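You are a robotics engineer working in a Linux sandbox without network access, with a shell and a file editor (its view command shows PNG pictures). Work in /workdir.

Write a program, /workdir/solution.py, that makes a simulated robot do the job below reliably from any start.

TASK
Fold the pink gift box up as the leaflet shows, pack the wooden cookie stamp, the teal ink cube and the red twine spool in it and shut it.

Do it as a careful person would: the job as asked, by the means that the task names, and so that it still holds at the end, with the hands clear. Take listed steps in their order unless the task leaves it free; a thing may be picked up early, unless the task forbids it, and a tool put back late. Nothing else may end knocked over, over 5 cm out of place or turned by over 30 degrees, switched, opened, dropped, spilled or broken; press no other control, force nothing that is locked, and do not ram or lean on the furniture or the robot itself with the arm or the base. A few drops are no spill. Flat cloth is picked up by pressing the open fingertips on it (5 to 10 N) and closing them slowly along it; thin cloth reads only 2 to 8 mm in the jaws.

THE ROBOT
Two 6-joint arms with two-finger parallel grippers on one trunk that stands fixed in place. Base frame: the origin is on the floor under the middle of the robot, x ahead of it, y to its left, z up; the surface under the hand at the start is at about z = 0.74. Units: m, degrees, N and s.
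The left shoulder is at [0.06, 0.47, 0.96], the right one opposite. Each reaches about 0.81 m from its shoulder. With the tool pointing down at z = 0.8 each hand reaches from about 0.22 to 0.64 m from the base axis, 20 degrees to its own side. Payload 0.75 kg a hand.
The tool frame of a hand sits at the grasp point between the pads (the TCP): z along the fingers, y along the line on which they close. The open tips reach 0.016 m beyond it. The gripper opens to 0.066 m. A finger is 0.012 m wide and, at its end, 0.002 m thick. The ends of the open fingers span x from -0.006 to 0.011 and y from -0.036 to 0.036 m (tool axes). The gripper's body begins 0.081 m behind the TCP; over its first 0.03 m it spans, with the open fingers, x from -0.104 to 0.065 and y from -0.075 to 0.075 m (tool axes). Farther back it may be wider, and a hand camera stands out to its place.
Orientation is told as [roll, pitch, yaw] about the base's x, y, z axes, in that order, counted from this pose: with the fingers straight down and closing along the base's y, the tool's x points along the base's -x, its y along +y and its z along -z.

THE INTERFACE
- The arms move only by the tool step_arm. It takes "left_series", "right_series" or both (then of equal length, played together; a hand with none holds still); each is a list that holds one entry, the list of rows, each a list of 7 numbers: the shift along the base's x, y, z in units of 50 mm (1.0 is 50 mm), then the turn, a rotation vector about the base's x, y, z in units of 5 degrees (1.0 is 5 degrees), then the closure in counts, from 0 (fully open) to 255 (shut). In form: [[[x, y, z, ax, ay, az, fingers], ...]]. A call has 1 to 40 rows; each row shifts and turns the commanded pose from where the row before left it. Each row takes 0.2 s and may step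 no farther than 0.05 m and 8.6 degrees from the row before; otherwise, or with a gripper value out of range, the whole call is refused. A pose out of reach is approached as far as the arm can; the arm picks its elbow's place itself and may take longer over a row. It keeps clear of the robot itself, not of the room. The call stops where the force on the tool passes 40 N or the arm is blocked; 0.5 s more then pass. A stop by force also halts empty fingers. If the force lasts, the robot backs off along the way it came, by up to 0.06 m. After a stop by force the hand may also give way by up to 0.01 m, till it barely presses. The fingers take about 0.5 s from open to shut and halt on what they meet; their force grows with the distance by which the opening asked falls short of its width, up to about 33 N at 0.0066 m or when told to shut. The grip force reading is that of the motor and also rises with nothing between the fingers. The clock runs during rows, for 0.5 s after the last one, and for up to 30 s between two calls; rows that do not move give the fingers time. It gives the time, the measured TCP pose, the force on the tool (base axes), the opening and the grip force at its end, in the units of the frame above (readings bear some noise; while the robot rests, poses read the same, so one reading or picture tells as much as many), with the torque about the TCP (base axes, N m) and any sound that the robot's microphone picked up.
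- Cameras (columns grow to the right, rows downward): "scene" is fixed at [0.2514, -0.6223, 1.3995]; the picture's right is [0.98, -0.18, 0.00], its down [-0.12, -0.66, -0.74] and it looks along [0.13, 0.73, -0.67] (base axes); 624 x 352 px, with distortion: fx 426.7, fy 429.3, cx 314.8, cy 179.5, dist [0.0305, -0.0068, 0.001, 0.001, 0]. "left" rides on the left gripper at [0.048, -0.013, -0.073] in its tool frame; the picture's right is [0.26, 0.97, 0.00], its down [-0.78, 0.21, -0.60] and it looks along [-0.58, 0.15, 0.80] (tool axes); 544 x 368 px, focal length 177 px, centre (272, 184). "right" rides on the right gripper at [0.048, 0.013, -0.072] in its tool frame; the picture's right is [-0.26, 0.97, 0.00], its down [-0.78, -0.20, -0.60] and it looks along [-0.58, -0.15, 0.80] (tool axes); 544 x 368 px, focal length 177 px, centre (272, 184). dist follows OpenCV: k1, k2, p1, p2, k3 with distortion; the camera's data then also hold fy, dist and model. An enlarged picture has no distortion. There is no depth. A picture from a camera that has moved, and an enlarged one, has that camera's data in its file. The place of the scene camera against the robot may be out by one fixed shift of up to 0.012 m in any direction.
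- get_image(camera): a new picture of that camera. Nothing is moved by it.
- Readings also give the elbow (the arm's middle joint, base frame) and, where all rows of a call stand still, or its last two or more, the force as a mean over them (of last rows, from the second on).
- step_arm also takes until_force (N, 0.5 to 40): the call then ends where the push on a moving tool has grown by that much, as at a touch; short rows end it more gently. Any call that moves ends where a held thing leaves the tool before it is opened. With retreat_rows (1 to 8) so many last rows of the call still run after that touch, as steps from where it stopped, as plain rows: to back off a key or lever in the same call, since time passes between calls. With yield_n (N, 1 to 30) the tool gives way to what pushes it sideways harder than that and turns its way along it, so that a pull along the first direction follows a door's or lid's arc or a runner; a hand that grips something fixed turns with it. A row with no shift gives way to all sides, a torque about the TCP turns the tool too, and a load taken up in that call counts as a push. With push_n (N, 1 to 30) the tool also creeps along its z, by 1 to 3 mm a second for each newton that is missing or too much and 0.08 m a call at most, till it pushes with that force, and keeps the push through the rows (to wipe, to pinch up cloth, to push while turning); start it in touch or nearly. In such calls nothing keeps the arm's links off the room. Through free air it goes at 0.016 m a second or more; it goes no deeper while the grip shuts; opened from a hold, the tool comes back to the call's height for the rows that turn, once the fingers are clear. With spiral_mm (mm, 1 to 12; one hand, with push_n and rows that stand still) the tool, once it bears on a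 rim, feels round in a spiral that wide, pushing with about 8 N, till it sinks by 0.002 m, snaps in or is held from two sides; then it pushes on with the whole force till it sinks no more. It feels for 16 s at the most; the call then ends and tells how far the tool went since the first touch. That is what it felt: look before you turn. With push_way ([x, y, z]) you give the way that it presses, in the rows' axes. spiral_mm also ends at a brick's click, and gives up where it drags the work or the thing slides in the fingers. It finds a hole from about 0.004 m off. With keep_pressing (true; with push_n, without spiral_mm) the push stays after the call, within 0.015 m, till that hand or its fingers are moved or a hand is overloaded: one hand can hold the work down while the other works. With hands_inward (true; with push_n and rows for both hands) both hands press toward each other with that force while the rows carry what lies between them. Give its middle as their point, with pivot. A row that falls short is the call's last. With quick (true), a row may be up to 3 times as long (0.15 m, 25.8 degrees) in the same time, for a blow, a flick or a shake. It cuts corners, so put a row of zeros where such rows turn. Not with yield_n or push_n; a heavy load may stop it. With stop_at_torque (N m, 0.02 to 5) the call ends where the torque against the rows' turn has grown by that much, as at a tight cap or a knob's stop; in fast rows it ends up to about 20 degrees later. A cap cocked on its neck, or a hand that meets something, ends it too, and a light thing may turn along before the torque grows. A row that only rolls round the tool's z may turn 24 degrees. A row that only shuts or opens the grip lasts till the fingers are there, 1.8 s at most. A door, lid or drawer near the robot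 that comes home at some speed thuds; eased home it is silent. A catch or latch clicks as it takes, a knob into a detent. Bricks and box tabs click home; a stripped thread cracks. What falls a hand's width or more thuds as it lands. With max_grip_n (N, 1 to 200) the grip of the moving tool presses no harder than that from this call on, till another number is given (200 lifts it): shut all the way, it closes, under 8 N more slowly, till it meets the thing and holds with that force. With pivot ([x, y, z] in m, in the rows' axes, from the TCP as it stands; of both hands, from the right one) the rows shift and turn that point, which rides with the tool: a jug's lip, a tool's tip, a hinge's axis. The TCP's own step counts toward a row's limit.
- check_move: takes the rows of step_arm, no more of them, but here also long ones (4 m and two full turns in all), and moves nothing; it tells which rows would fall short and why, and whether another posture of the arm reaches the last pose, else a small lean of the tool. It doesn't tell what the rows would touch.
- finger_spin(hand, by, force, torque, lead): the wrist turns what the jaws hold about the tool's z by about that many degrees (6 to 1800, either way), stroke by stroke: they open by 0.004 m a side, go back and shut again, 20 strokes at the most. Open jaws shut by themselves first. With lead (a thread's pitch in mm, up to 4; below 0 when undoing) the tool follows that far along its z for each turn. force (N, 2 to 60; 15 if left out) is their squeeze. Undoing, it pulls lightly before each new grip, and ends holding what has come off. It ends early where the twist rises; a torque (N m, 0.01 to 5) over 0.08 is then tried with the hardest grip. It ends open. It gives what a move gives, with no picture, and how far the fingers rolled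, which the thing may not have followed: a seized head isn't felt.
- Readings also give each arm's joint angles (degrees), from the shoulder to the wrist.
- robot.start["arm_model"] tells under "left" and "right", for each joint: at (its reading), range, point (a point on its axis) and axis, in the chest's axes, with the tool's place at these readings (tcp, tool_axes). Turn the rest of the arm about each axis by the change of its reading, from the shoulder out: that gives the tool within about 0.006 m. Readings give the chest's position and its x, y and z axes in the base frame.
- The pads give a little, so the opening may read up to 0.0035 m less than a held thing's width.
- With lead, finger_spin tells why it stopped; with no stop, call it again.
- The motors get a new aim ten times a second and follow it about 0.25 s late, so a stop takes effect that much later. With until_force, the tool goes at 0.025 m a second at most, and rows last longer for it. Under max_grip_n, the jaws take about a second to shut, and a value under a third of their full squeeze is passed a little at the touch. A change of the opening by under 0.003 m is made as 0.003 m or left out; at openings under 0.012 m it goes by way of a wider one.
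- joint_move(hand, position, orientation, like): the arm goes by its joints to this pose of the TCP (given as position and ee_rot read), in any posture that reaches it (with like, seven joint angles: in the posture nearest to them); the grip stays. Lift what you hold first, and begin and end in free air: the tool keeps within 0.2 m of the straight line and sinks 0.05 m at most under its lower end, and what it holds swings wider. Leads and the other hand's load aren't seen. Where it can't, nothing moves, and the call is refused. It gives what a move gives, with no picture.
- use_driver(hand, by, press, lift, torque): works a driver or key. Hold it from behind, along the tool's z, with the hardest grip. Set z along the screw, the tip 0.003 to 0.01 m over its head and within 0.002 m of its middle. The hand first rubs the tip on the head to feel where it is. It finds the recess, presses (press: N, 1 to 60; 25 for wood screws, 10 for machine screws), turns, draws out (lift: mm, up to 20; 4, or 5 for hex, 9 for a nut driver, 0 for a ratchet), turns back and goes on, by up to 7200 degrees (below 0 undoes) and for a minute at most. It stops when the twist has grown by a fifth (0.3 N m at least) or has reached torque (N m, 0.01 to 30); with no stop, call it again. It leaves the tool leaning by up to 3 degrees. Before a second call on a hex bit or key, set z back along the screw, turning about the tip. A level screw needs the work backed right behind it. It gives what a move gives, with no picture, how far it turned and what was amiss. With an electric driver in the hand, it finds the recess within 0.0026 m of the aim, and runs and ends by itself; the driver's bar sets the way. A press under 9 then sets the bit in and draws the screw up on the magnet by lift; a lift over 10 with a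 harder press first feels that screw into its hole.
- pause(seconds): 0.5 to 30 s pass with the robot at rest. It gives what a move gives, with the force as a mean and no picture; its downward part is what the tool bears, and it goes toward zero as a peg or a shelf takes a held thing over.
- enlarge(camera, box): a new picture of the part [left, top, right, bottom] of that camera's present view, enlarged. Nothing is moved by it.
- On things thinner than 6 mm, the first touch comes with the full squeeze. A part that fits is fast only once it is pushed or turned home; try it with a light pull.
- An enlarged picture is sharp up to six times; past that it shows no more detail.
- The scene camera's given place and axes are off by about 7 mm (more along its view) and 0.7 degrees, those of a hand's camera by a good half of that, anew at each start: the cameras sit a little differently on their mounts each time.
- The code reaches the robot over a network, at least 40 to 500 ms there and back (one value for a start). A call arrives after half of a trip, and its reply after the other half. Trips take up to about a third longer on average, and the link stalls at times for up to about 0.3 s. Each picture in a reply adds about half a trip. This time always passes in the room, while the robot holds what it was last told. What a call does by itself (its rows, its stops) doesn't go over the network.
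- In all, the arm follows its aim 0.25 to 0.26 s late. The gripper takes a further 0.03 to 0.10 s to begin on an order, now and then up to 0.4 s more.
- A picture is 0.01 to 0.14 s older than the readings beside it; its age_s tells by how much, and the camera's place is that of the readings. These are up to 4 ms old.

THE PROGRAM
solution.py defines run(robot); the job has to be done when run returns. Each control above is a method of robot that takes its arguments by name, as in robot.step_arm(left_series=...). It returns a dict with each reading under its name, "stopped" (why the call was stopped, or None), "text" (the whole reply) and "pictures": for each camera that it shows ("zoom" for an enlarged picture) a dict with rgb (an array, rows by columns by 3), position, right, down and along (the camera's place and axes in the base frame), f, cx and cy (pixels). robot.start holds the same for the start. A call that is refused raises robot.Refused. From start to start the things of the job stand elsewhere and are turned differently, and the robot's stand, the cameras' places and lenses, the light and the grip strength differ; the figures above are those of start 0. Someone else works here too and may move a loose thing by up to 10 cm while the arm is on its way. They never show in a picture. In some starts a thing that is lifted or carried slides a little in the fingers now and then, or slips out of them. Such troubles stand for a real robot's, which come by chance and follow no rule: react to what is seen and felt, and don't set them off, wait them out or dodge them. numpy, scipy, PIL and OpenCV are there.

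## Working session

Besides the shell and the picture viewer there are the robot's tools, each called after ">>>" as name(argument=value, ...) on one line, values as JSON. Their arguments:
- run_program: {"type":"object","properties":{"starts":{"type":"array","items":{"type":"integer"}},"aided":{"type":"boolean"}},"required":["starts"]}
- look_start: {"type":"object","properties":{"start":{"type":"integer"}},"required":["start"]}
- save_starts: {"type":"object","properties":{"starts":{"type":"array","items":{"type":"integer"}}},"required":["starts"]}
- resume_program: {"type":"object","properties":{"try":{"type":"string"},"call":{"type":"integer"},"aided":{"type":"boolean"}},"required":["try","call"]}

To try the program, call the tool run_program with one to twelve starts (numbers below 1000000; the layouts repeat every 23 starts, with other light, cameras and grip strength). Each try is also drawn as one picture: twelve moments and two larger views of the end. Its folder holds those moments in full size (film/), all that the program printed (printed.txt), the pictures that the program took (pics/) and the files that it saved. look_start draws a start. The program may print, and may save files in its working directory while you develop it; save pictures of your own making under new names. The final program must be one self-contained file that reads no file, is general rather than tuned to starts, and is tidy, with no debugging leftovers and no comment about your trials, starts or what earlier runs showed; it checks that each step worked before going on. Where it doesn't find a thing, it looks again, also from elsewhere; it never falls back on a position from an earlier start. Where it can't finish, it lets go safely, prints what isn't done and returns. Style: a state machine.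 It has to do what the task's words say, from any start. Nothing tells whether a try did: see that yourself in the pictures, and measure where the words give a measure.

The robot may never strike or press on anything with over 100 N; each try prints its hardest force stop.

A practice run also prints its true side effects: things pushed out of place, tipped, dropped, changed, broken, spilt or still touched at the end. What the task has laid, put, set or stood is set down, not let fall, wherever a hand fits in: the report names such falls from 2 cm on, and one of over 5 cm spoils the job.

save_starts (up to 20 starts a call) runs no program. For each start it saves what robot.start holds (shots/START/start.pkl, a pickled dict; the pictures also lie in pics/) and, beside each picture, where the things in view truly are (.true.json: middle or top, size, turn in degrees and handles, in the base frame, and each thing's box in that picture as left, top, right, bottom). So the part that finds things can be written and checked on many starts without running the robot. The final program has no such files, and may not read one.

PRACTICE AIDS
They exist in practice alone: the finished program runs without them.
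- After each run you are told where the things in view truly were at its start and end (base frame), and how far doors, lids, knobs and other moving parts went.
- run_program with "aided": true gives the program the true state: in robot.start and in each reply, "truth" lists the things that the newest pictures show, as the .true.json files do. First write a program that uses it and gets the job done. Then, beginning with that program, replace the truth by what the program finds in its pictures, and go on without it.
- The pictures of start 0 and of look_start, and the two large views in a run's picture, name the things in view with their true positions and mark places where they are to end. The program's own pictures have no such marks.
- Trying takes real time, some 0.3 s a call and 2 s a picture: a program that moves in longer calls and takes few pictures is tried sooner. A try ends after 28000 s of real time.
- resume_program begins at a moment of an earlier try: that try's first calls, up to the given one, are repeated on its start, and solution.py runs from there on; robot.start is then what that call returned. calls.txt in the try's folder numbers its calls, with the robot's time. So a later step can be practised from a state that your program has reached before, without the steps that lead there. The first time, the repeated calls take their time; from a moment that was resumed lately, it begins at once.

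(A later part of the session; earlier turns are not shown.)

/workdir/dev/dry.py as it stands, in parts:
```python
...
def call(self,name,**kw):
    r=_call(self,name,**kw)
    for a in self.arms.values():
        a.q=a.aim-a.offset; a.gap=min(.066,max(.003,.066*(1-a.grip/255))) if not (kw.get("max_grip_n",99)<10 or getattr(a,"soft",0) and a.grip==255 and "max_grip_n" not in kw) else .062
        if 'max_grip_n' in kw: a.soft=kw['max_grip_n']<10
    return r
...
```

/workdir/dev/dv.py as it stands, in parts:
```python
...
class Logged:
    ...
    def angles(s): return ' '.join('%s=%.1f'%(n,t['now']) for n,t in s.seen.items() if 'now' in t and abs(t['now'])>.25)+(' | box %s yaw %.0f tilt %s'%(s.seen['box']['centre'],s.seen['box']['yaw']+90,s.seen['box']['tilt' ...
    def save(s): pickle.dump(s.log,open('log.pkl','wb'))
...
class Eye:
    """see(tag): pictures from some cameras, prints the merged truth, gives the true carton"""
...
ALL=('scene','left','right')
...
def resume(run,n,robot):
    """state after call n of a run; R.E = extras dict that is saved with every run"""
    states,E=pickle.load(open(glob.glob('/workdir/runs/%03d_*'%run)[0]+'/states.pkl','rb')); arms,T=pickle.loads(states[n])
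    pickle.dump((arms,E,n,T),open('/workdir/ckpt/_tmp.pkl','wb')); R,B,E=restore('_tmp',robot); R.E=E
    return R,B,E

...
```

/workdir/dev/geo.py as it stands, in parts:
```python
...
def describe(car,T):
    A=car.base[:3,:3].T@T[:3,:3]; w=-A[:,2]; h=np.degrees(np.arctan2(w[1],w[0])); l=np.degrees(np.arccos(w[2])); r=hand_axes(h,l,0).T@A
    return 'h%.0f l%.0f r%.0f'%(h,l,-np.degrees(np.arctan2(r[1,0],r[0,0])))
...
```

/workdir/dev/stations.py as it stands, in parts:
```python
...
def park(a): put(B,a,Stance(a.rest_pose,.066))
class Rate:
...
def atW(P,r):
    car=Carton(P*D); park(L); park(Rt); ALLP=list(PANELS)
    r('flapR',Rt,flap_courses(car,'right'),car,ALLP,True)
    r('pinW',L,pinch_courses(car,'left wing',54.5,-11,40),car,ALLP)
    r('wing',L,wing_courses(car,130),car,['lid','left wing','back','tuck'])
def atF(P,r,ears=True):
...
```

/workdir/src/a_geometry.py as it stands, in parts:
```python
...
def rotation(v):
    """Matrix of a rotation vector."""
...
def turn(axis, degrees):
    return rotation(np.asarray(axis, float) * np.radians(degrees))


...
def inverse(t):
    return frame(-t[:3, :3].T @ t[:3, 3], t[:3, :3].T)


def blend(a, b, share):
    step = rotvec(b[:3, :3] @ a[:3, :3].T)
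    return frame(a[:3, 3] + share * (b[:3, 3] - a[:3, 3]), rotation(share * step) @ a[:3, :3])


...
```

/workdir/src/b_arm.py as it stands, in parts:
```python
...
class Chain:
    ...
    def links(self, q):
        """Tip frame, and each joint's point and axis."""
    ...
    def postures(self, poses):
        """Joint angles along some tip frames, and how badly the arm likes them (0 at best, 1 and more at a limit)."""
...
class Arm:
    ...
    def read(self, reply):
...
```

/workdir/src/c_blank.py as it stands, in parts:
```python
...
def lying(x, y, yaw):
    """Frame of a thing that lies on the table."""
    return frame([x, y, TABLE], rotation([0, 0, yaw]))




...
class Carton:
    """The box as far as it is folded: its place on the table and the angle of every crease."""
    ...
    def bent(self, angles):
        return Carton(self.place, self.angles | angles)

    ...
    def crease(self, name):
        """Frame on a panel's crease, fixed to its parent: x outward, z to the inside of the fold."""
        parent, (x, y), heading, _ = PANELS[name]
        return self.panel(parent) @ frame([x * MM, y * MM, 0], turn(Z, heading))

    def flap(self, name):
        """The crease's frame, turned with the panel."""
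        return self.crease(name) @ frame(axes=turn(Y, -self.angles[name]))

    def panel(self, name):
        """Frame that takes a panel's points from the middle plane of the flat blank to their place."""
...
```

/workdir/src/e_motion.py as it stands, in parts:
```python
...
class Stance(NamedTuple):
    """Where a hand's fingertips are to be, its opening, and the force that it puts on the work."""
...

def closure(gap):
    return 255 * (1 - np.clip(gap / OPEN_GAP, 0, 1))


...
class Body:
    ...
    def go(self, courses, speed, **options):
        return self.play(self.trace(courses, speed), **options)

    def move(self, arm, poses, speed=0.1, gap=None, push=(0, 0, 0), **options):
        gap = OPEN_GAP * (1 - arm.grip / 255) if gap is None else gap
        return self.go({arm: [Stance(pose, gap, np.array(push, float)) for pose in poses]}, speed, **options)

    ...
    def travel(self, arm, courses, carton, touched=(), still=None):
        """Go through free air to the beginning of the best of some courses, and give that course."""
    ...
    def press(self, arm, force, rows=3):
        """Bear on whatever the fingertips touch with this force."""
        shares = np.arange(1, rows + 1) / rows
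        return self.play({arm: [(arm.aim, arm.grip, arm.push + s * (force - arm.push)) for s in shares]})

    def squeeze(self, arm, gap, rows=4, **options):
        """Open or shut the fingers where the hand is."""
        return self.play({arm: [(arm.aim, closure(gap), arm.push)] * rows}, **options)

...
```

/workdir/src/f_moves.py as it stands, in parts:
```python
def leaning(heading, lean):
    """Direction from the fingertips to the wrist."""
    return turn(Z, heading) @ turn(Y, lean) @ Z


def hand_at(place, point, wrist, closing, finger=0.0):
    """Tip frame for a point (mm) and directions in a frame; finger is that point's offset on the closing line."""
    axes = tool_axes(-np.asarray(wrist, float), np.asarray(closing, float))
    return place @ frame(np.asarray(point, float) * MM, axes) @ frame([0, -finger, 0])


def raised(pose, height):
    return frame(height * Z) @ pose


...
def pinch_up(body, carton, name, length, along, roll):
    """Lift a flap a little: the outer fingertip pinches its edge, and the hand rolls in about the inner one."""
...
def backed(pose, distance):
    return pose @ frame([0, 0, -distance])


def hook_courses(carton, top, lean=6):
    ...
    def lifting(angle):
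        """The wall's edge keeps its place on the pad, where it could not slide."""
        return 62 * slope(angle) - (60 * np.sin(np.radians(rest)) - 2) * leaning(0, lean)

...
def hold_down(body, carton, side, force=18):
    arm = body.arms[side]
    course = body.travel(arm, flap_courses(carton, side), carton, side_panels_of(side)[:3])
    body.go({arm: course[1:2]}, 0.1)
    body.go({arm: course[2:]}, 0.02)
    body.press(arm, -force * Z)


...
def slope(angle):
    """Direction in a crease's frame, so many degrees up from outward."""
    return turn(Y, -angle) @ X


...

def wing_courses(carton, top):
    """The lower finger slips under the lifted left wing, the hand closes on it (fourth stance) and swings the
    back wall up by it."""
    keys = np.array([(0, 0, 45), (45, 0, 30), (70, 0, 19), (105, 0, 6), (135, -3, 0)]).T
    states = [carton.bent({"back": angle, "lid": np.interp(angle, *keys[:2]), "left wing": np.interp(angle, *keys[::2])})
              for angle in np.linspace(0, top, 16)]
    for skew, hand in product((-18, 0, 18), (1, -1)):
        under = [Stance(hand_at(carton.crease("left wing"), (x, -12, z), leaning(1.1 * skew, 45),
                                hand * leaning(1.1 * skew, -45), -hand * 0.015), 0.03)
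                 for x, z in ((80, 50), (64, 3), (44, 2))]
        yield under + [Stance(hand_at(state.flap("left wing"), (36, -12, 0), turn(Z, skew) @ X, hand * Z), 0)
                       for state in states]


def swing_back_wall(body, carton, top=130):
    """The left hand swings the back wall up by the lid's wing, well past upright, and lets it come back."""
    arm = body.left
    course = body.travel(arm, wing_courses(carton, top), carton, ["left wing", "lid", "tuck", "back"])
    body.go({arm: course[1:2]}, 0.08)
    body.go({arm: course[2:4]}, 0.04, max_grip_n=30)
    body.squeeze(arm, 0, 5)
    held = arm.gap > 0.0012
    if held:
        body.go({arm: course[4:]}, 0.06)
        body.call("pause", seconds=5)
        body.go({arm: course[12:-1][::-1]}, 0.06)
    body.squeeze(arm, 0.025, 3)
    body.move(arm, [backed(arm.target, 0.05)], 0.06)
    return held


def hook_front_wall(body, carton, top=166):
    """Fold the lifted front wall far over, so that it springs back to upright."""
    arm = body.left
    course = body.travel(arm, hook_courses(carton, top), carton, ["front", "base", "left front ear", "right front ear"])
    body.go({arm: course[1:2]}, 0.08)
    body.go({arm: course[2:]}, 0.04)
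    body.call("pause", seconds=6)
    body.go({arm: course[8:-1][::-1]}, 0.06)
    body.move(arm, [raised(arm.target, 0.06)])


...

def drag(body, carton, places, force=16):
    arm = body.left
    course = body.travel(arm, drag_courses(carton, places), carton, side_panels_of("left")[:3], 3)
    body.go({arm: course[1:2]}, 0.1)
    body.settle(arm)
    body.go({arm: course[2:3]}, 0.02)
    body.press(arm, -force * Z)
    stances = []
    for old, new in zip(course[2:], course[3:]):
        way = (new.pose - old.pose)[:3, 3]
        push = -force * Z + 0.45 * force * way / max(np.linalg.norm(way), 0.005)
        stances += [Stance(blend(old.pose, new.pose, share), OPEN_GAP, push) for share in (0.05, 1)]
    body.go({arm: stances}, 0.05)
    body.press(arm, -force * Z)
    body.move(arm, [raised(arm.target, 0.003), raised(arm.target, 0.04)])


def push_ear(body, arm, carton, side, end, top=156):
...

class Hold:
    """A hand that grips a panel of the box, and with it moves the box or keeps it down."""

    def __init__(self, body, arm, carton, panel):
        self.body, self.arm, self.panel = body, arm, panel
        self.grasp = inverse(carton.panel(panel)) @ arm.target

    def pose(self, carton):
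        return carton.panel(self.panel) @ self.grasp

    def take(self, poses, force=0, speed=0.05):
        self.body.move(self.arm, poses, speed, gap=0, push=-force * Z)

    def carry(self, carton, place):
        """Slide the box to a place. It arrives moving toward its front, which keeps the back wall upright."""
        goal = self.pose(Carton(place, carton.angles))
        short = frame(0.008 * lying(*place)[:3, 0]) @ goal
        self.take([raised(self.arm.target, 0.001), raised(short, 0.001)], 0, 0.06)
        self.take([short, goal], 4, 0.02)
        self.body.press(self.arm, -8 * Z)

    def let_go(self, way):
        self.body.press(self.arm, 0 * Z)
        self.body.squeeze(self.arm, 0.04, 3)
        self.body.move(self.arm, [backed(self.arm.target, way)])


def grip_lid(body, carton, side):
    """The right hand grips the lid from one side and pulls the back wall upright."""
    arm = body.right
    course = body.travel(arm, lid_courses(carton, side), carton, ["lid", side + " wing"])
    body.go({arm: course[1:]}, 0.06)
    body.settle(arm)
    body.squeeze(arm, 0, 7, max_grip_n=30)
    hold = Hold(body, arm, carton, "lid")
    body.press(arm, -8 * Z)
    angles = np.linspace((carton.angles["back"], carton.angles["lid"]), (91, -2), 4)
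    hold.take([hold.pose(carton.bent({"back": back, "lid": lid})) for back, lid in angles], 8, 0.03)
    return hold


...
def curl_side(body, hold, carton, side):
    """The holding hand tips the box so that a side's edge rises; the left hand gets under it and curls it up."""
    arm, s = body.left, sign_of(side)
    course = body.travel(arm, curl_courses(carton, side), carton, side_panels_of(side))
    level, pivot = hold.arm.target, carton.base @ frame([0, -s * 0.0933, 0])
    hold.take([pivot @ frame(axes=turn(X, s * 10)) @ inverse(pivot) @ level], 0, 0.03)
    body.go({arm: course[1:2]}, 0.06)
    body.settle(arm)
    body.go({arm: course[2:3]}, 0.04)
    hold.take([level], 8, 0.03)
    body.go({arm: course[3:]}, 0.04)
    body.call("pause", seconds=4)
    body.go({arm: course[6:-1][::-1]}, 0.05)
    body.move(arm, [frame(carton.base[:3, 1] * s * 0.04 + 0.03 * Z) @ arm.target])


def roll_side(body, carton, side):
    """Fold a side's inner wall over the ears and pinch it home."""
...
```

View /workdir/runs/037_start16/film.png

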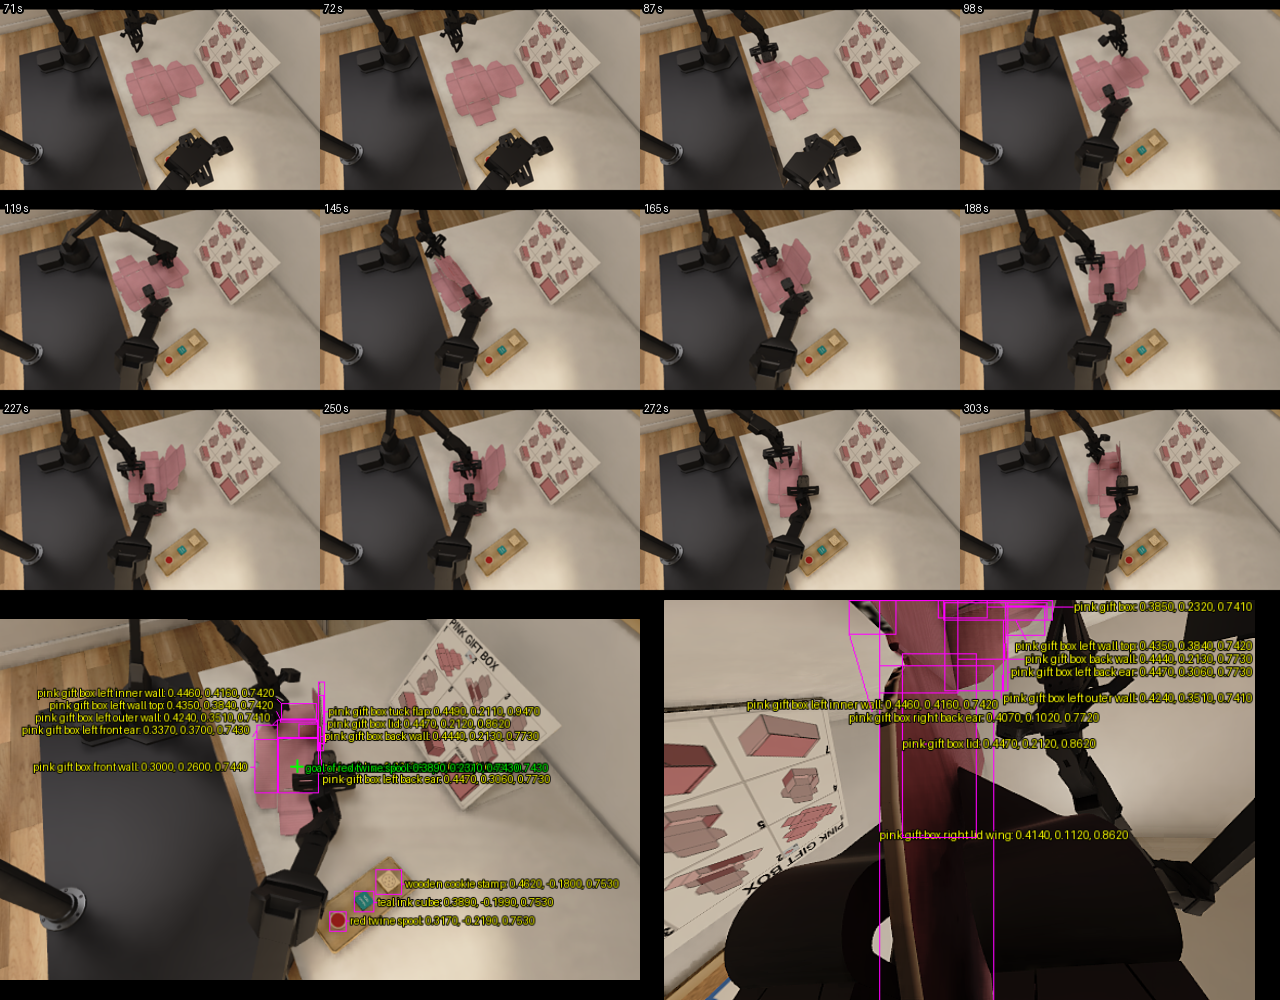

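```bash
cd /workdir
python3 - <<'E'
s=open('src/f_moves.py').read()
a=s.index('def swing_back_wall'); b=s.index('def hook_front_wall')
s=s[:a]+'''def swing_back_wall(body, carton, top=144):
    """The left hand swings the back wall up by the lid's wing, well past upright, and lets it come back.
    It ends with a deeper grip, on the lid itself."""
    arm = body.left
    course = body.travel(arm, wing_courses(carton, top), carton, ["left wing", "lid", "tuck", "back"])
    body.go({arm: course[1:2]}, 0.08)
    body.go({arm: course[2:4]}, 0.04, max_grip_n=30)
    body.squeeze(arm, 0, 5)
    if arm.gap < 0.0012:
        body.squeeze(arm, 0.025, 3)
        body.go({arm: course[2::-1]}, 0.06)
        return None
    body.go({arm: course[4:]}, 0.06)
    body.call("pause", seconds=5)
    raised_box = carton.bent({"back": 78, "lid": 0, "left wing": 0})
    pose = raised_box.flap("left wing") @ inverse(carton.bent({"left wing": 45}).flap("left wing")) @ course[3].pose
    body.go({arm: course[13:-1][::-1] + [Stance(pose, 0)]}, 0.06)
    body.squeeze(arm, 0.018, 3)
    body.move(arm, [backed(pose, -0.06)], 0.05)
    body.squeeze(arm, 0, 5)
    return Hold(body, arm, raised_box, "lid")


'''+s[b:]
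s=s.replace("return 62 * slope(angle) - (60","return 58.5 * slope(angle) - (60").replace("def hook_front_wall(body, carton, top=166)","def hook_front_wall(body, carton, top=170)")
a=s.index('class Hold'); b=s.index('def grip_lid')
s=s[:a]+'''class Hold:
    """A hand that grips a panel of the box, and with it moves the box or keeps it down."""

    def __init__(self, body, arm, carton, panel):
        self.body, self.arm, self.carton, self.panel = body, arm, carton, panel
        self.grasp = inverse(carton.panel(panel)) @ arm.target

    def pose(self, carton):
        return carton.panel(self.panel) @ self.grasp

    def take(self, poses, force=0, speed=0.05):
        self.body.move(self.arm, poses, speed, gap=0, push=-force * Z)

    def carry(self, places):
        """Slide the box through some places."""
        poses = [self.pose(Carton(place, self.carton.angles)) for place in places]
        self.take([raised(pose, 0.002) for pose in (self.arm.target, *poses)] + poses[-1:], 0, 0.06)
        self.carton = Carton(places[-1], self.carton.angles)

    def let_go(self, way):
        self.body.press(self.arm, 0 * Z)
        self.body.squeeze(self.arm, 0.04, 3)
        self.body.move(self.arm, [backed(self.arm.target, way)])


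'''+s[b:]
s=s.replace('''    body.press(arm, -8 * Z)
    angles''','''    body.press(arm, -12 * Z)
    angles''').replace("for back, lid in angles], 8, 0.03)","for back, lid in angles], 12, 0.03)").replace("hold.take([level], 8, 0.03)","hold.take([level], 12, 0.03)").replace("def drag(body, carton, places, force=16)","def drag(body, carton, places, force=22)")
open('src/f_moves.py','w').write(s)
E
cat > tmp/t.py <<'E'
import sys; sys.path.insert(0,'/workdir/dev')
from stations import *
for x in(.27,.3,.33,.36):
  print(x,end=': ')
  for yaw in(-25,-15,-5,5,15,25,35):
    r=Rate(0); O=OUTLINE@rotation([0,0,np.radians(yaw)])[:2,:2].T; atW(np.array([x,.01-O[:,1].min(),yaw]),r); print('%d:%s'%(yaw,'/'.join('%.1f'%c for _,c in r.out)),end='  ')
  print()
E
sed -i 's/wing_courses(car,130)/wing_courses(car,144)/' dev/stations.py; python3 tmp/t.py
cat > solution.py <<'E'
import sys; sys.path.insert(0,'/workdir/dev')
from dv import *
def run(robot):
    R,B,E=resume(37,73,robot); see=Eye(R,B,E['G']); D=np.array([1,1,np.pi/180])
    try:
        L,Rt=B.left,B.right; F=(.368,.245,-32)*D
        car=see('start',('scene','left'))
        hold=swing_back_wall(B,car); see(('swung',L.gap),ALL)
        B.move(Rt,[raised(Rt.target,.06)]); B.park(Rt,hold.carton)
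        hold.carry([F]); hold.let_go(.1); see.expect=hold.carton; car=see('carried',ALL)
        hold_down(B,car,'right')
        for k in range(2):
            print(pinch_up(B,car,'front',62.7,-15,22)); see.expect=car.bent({'front':12}); car=see('pinch',('scene','left'))
        hook_front_wall(B,car,170); see.expect=car.bent({'front':88,'left front ear':-30,'right front ear':-30}); car=see('front',ALL)
        if car.angles['front']<70: return
        B.move(Rt,[raised(Rt.target,.06)])
        hold=grip_lid(B,car,'right'); see.expect=car.bent({'back':90}); car=see(('lid',Rt.gap),ALL)
        for end in('back','front'):
            push_ear(B,L,car,'left',end); see.expect=car.bent({f'left {end} ear':85}); car=see('ear',ALL)
        curl_side(B,hold,car,'left'); see.expect=car.bent({'left outer':50,'left top':23}); car=see('curled',ALL)
        roll_side(B,car,'left'); see(('shut',L.gap),ALL)
        B.call('pause',seconds=2); B.squeeze(L,.04,4); see('open',ALL)
    finally: R.save()
E
python3 dev/dry.py
```

```text
0.27: -25:28.4/0.0/0.6  -15:7.3/0.0/0.0  -5:0.0/0.0/1.1  5:0.0/0.0/10.3  15:0.0/0.0/27.8  25:0.0/0.0/76.3  35:0.4/0.0/93.3  
0.3: -25:7.3/0.1/1.1  -15:0.0/0.0/0.4  -5:0.0/0.0/0.1  5:0.0/0.0/1.5  15:0.0/0.0/10.6  25:0.1/0.0/33.9  35:1.0/0.0/96.1  
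0.33: -25:0.6/0.3/1.7  -15:0.0/0.2/0.6  -5:0.0/0.1/0.2  5:0.0/0.1/0.4  15:0.0/0.0/4.0  25:0.5/0.0/11.1  35:2.3/0.0/51.3  
0.36: -25:0.0/1.0/3.8  -15:0.0/0.8/1.1  -5:0.0/0.6/0.3  5:0.0/0.3/0.1  15:0.2/0.1/0.4  25:1.1/0.0/10.5  35:4.7/0.0/17.4  
  cost 0.9 left ['left wing'] post 0.05 (d0.43 pitch54 slack13) stand/d405@18:1 table/rail@18:12Traceback (most recent call last):
  File "/workdir/dev/dry.py", line 34, in <module>
    import runpy; t=time.time(); F=Fake(); runpy.run_path('/workdir/solution.py')['run'](F); print('dry ok %.1fs rows %d'%(time.time()-t,F.rows))
                                           ~~~~~~~~~~~~~~~~~~~~~~~~~~~~~~~~~~~~~~~~~~~~~^^^
  File "/workdir/solution.py", line 10, in run
    hold.carry([F]); hold.let_go(.1); see.expect=hold.carton; car=see('carried',ALL)
    ~~~~~~~~~~^^^^^
  File "/workdir/src/f_moves.py", line 286, in carry
    self.take([raised(pose, 0.002) for pose in (self.arm.target, *poses)] + poses[-1:], 0, 0.06)
    ~~~~~~~~~^^^^^^^^^^^^^^^^^^^^^^^^^^^^^^^^^^^^^^^^^^^^^^^^^^^^^^^^^^^^^^^^^^^^^^^^^^^^^^^^^^^
  File "/workdir/src/f_moves.py", line 281, in take
    self.body.move(self.arm, poses, speed, gap=0, push=-force * Z)
    ~~~~~~~~~~~~~~^^^^^^^^^^^^^^^^^^^^^^^^^^^^^^^^^^^^^^^^^^^^^^^^
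  File "/workdir/src/e_motion.py", line 112, in move
    return self.go({arm: [Stance(pose, gap, np.array(push, float)) for pose in poses]}, speed, **options)
           ~~~~~~~^^^^^^^^^^^^^^^^^^^^^^^^^^^^^^^^^^^^^^^^^^^^^^^^^^^^^^^^^^^^^^^^^^^^^^^^^^^^^^^^^^^^^^^
  File "/workdir/src/e_motion.py", line 108, in go
    return self.play(self.trace(courses, speed), **options)
                     ~~~~~~~~~~^^^^^^^^^^^^^^^^
  File "/workdir/src/e_motion.py", line 87, in trace
    raise Trouble(f"the {arm.side} hand does not reach {np.round(new.pose[:3, 3], 3)}")
dv.Trouble: the left hand does not reach [0.47 0.25 0.87]
```

```bash
cd /workdir; cat > tmp/t.py <<'E'
import sys; sys.path.insert(0,'/workdir/dev')
from stations import *
car=Carton((.31,.24,-3)*D); F=(.368,.245,-32)*D
for c in wing_courses(car,144):
    rb=car.bent({'back':78}); pose=backed(rb.flap('left wing')@inverse(car.bent({'left wing':45}).flap('left wing'))@c[3].pose,-.06)
    tail=[blend(pose,lying(*F)@inverse(car.base)@pose,k) for k in(0,.5,1)]
    cost,P=L.chain.postures([s.pose for s in c]+[c[15].pose,c[13].pose]+tail)
    print(describe(car,c[3].pose),'%.1f'%cost,why(B,L,c,car,list(PANELS)),[list(np.int32(np.degrees(P[k,3:])).tolist()) for k in(3,10,18,-3,-1)],'d%.2f'%np.linalg.norm(np.subtract(*L.chain.links(P[-1])[1][[4,1]])))
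print(np.degrees(L.chain.limits).T)
E
python3 tmp/t.py
```

```text
h65 l48 r-163 0.2 post 0.17 (d0.52 pitch67 slack16)  [[40, 83, 152], [72, 71, 57], [72, 76, -58], [71, 80, 41], [57, 104, 60]] d0.54
h65 l48 r17 1.2 post 0.24 (d0.53 pitch67 slack15) stand/d405@18:8 [[-139, -84, 153], [-107, -71, 58], [-107, -76, -58], [-108, -80, 42], [-122, -104, 61]] d0.54
h90 l45 r180 0.3 post 0.01 (d0.46 pitch59 slack23) table/d405@18:1 [[52, 61, 140], [87, 82, 40], [61, 88, -53], [81, 93, 33], [72, 111, 60]] d0.54
h90 l45 r-0 2.2 post 0.12 (d0.46 pitch59 slack10) stand/d405@18:11 table/rail@18:12 [[-127, -62, 141], [-93, -82, 41], [-118, -88, -53], [-98, -93, 34], [-107, -111, 61]] d0.54
h115 l48 r163 0.6 post 0.02 (d0.41 pitch46 slack14) table/d405@18:-22 [[77, 45, 117], [97, 98, 27], [54, 102, -51], [90, 108, 27], [87, 119, 61]] d0.53
h115 l48 r-17 3.9 post 1.89 (d0.42 pitch46 slack-6) table/rail@18:-10 [[-103, -45, 118], [-82, -98, 28], [-126, -101, -51], [-89, -108, 28], [-92, -119, 62]] d0.53
[[-175. -104.    2. -175. -105. -175.]
 [ 175.   70.  178.  175.  126.  175.]]
```

```bash
cd /workdir
python3 - <<'E'
s=open('src/f_moves.py').read()
a=s.index('def wing_courses'); b=s.index('def hook_front_wall')
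s=s[:a]+'''def wing_courses(carton, goal, top=144):
    """The stances, stage by stage, in which the left hand raises the back wall by the lifted wing and then takes
    the box to the goal by its lid."""
    def swung(angle):
        keys = (0, 45, 70, 105, 135)
        lid, wing = np.interp(angle, keys, (0, 0, 0, 0, -3)), np.interp(angle, keys, (45, 30, 19, 6, 0))
        return carton.bent({"back": angle, "lid": lid, "left wing": wing})

    resting = {"back": 78, "lid": 0, "left wing": 0}
    for skew, hand in product((-18, -9, 0), (1, -1)):
        def under(x, z):
            return Stance(hand_at(carton.crease("left wing"), (x, -12, z), leaning(1.1 * skew, 45),
                                  hand * leaning(1.1 * skew, -45), -hand * 0.015), 0.03)

        def holding(state, deeper=0.0, gap=0.0):
            pose = hand_at(state.flap("left wing"), (36, -12, 0), turn(Z, skew) @ X, hand * Z)
            return Stance(backed(pose, -deeper), gap)

        there, middle = Carton(goal, resting), Carton((carton.place + goal) / 2, resting)
        yield Course(
            start=[under(80, 50)], down=[under(64, 3)], grip=[under(44, 2), holding(swung(0))],
            swing=[holding(swung(angle)) for angle in np.linspace(9, top, 15)],
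            back=[*(holding(swung(angle)) for angle in (130, 115, 100, 88)), holding(carton.bent(resting))],
            deeper=[holding(carton.bent(resting), depth, 0.018) for depth in (0, 0.06)],
            carry=[holding(state, 0.06) for state in (carton.bent(resting), middle, there)],
            leave=[holding(there, depth, 0.04) for depth in (0.06, -0.04)])


def raise_back_wall(body, carton, goal):
    arm = body.left
    course = body.travel(arm, wing_courses(carton, goal), carton, ["left wing", "lid", "tuck", "back"], 19)
    body.go({arm: course.down}, 0.08)
    body.go({arm: course.grip}, 0.04, max_grip_n=30)
    body.squeeze(arm, 0, 5)
    if arm.gap < 0.0012:
        body.go({arm: course.grip[:1] + course.down + course.start}, 0.06)
        return False
    body.go({arm: course.swing}, 0.06)
    body.call("pause", seconds=5)
    body.go({arm: course.back}, 0.06)
    body.squeeze(arm, 0.018, 3)
    body.go({arm: course.deeper}, 0.05)
    body.squeeze(arm, 0, 5)
    body.move(body.right, [raised(body.right.target, 0.06)])
    body.park(body.right, carton.bent({"back": 78}))
    body.go({arm: course.carry}, 0.06)
    body.squeeze(arm, 0.04, 3)
    body.go({arm: course.leave}, 0.1)
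    return True


'''+s[b:]
open('src/f_moves.py','w').write(s)
s=open('src/e_motion.py').read()
s=s.replace('''def closure(gap):''','''class Course(list):
    """Stances in their order, with the stages that they make up as attributes."""

    def __init__(self, **stages):
        super().__init__(stance for stage in stages.values() for stance in stage)
        vars(self).update(stages)


def closure(gap):''')
open('src/e_motion.py','w').write(s)
s=open('solution.py').read()
a=s.index("        hold=swing_back"); b=s.index("        hold_down(")
s=s[:a]+"        print(raise_back_wall(B,car,F)); see.expect=Carton(F,{'back':76}); car=see('carried',ALL)\n"+s[b:]
open('solution.py','w').write(s)
E
sed -i 's/wing_courses(car,144)/wing_courses(car,(.368,.245,-32)*D)/' dev/stations.py; python3 dev/dry.py
```

```text
  cost 3.5 left ['left wing'] post 2.37 (d0.59 pitch53 slack-4) left inner/d405@18:-0 table/d405@18:1 stand/rail@18:11Traceback (most recent call last):
  File "/workdir/dev/dry.py", line 34, in <module>
    import runpy; t=time.time(); F=Fake(); runpy.run_path('/workdir/solution.py')['run'](F); print('dry ok %.1fs rows %d'%(time.time()-t,F.rows))
                                           ~~~~~~~~~~~~~~~~~~~~~~~~~~~~~~~~~~~~~~~~~~~~~^^^
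  File "/workdir/solution.py", line 8, in run
    print(raise_back_wall(B,car,F)); see.expect=Carton(F,{'back':76}); car=see('carried',ALL)
          ~~~~~~~~~~~~~~~^^^^^^^^^
  File "/workdir/src/f_moves.py", line 228, in raise_back_wall
    body.go({arm: course.leave}, 0.1)
    ~~~~~~~^^^^^^^^^^^^^^^^^^^^^^^^^^
  File "/workdir/src/e_motion.py", line 116, in go
    return self.play(self.trace(courses, speed), **options)
                     ~~~~~~~~~~^^^^^^^^^^^^^^^^
  File "/workdir/src/e_motion.py", line 95, in trace
    raise Trouble(f"the {arm.side} hand does not reach {np.round(new.pose[:3, 3], 3)}")
dv.Trouble: the left hand does not reach [0.53 0.33 0.87]
```

```bash
cd /workdir; ls; ls src dev; wc -l src/*.py; cat solution.py
```

```text
ckpt
dev
pics
runs
shots
solution.py
src
start0
tmp
dev:
__pycache__
at.py
calls.py
centres.pkl
contact.py
dry.py
dv.py
geo.py
lab.py
layouts.pkl
show.py
stations.py
trays.pkl
vis0.py

src:
a_geometry.py
b_arm.py
c_blank.py
d_vision.py
e_motion.py
f_moves.py
   84 src/a_geometry.py
  159 src/b_arm.py
  115 src/c_blank.py
  116 src/d_vision.py
  212 src/e_motion.py
  350 src/f_moves.py
 1036 total
import sys; sys.path.insert(0,'/workdir/dev')
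from dv import *
def run(robot):
    R,B,E=resume(37,73,robot); see=Eye(R,B,E['G']); D=np.array([1,1,np.pi/180])
    try:
        L,Rt=B.left,B.right; F=(.368,.245,-32)*D
        car=see('start',('scene','left'))
        print(raise_back_wall(B,car,F)); see.expect=Carton(F,{'back':76}); car=see('carried',ALL)
        hold_down(B,car,'right')
        for k in range(2):
            print(pinch_up(B,car,'front',62.7,-15,22)); see.expect=car.bent({'front':12}); car=see('pinch',('scene','left'))
        hook_front_wall(B,car,170); see.expect=car.bent({'front':88,'left front ear':-30,'right front ear':-30}); car=see('front',ALL)
        if car.angles['front']<70: return
        B.move(Rt,[raised(Rt.target,.06)])
        hold=grip_lid(B,car,'right'); see.expect=car.bent({'back':90}); car=see(('lid',Rt.gap),ALL)
        for end in('back','front'):
            push_ear(B,L,car,'left',end); see.expect=car.bent({f'left {end} ear':85}); car=see('ear',ALL)
        curl_side(B,hold,car,'left'); see.expect=car.bent({'left outer':50,'left top':23}); car=see('curled',ALL)
        roll_side(B,car,'left'); see(('shut',L.gap),ALL)
        B.call('pause',seconds=2); B.squeeze(L,.04,4); see('open',ALL)
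    finally: R.save()
```

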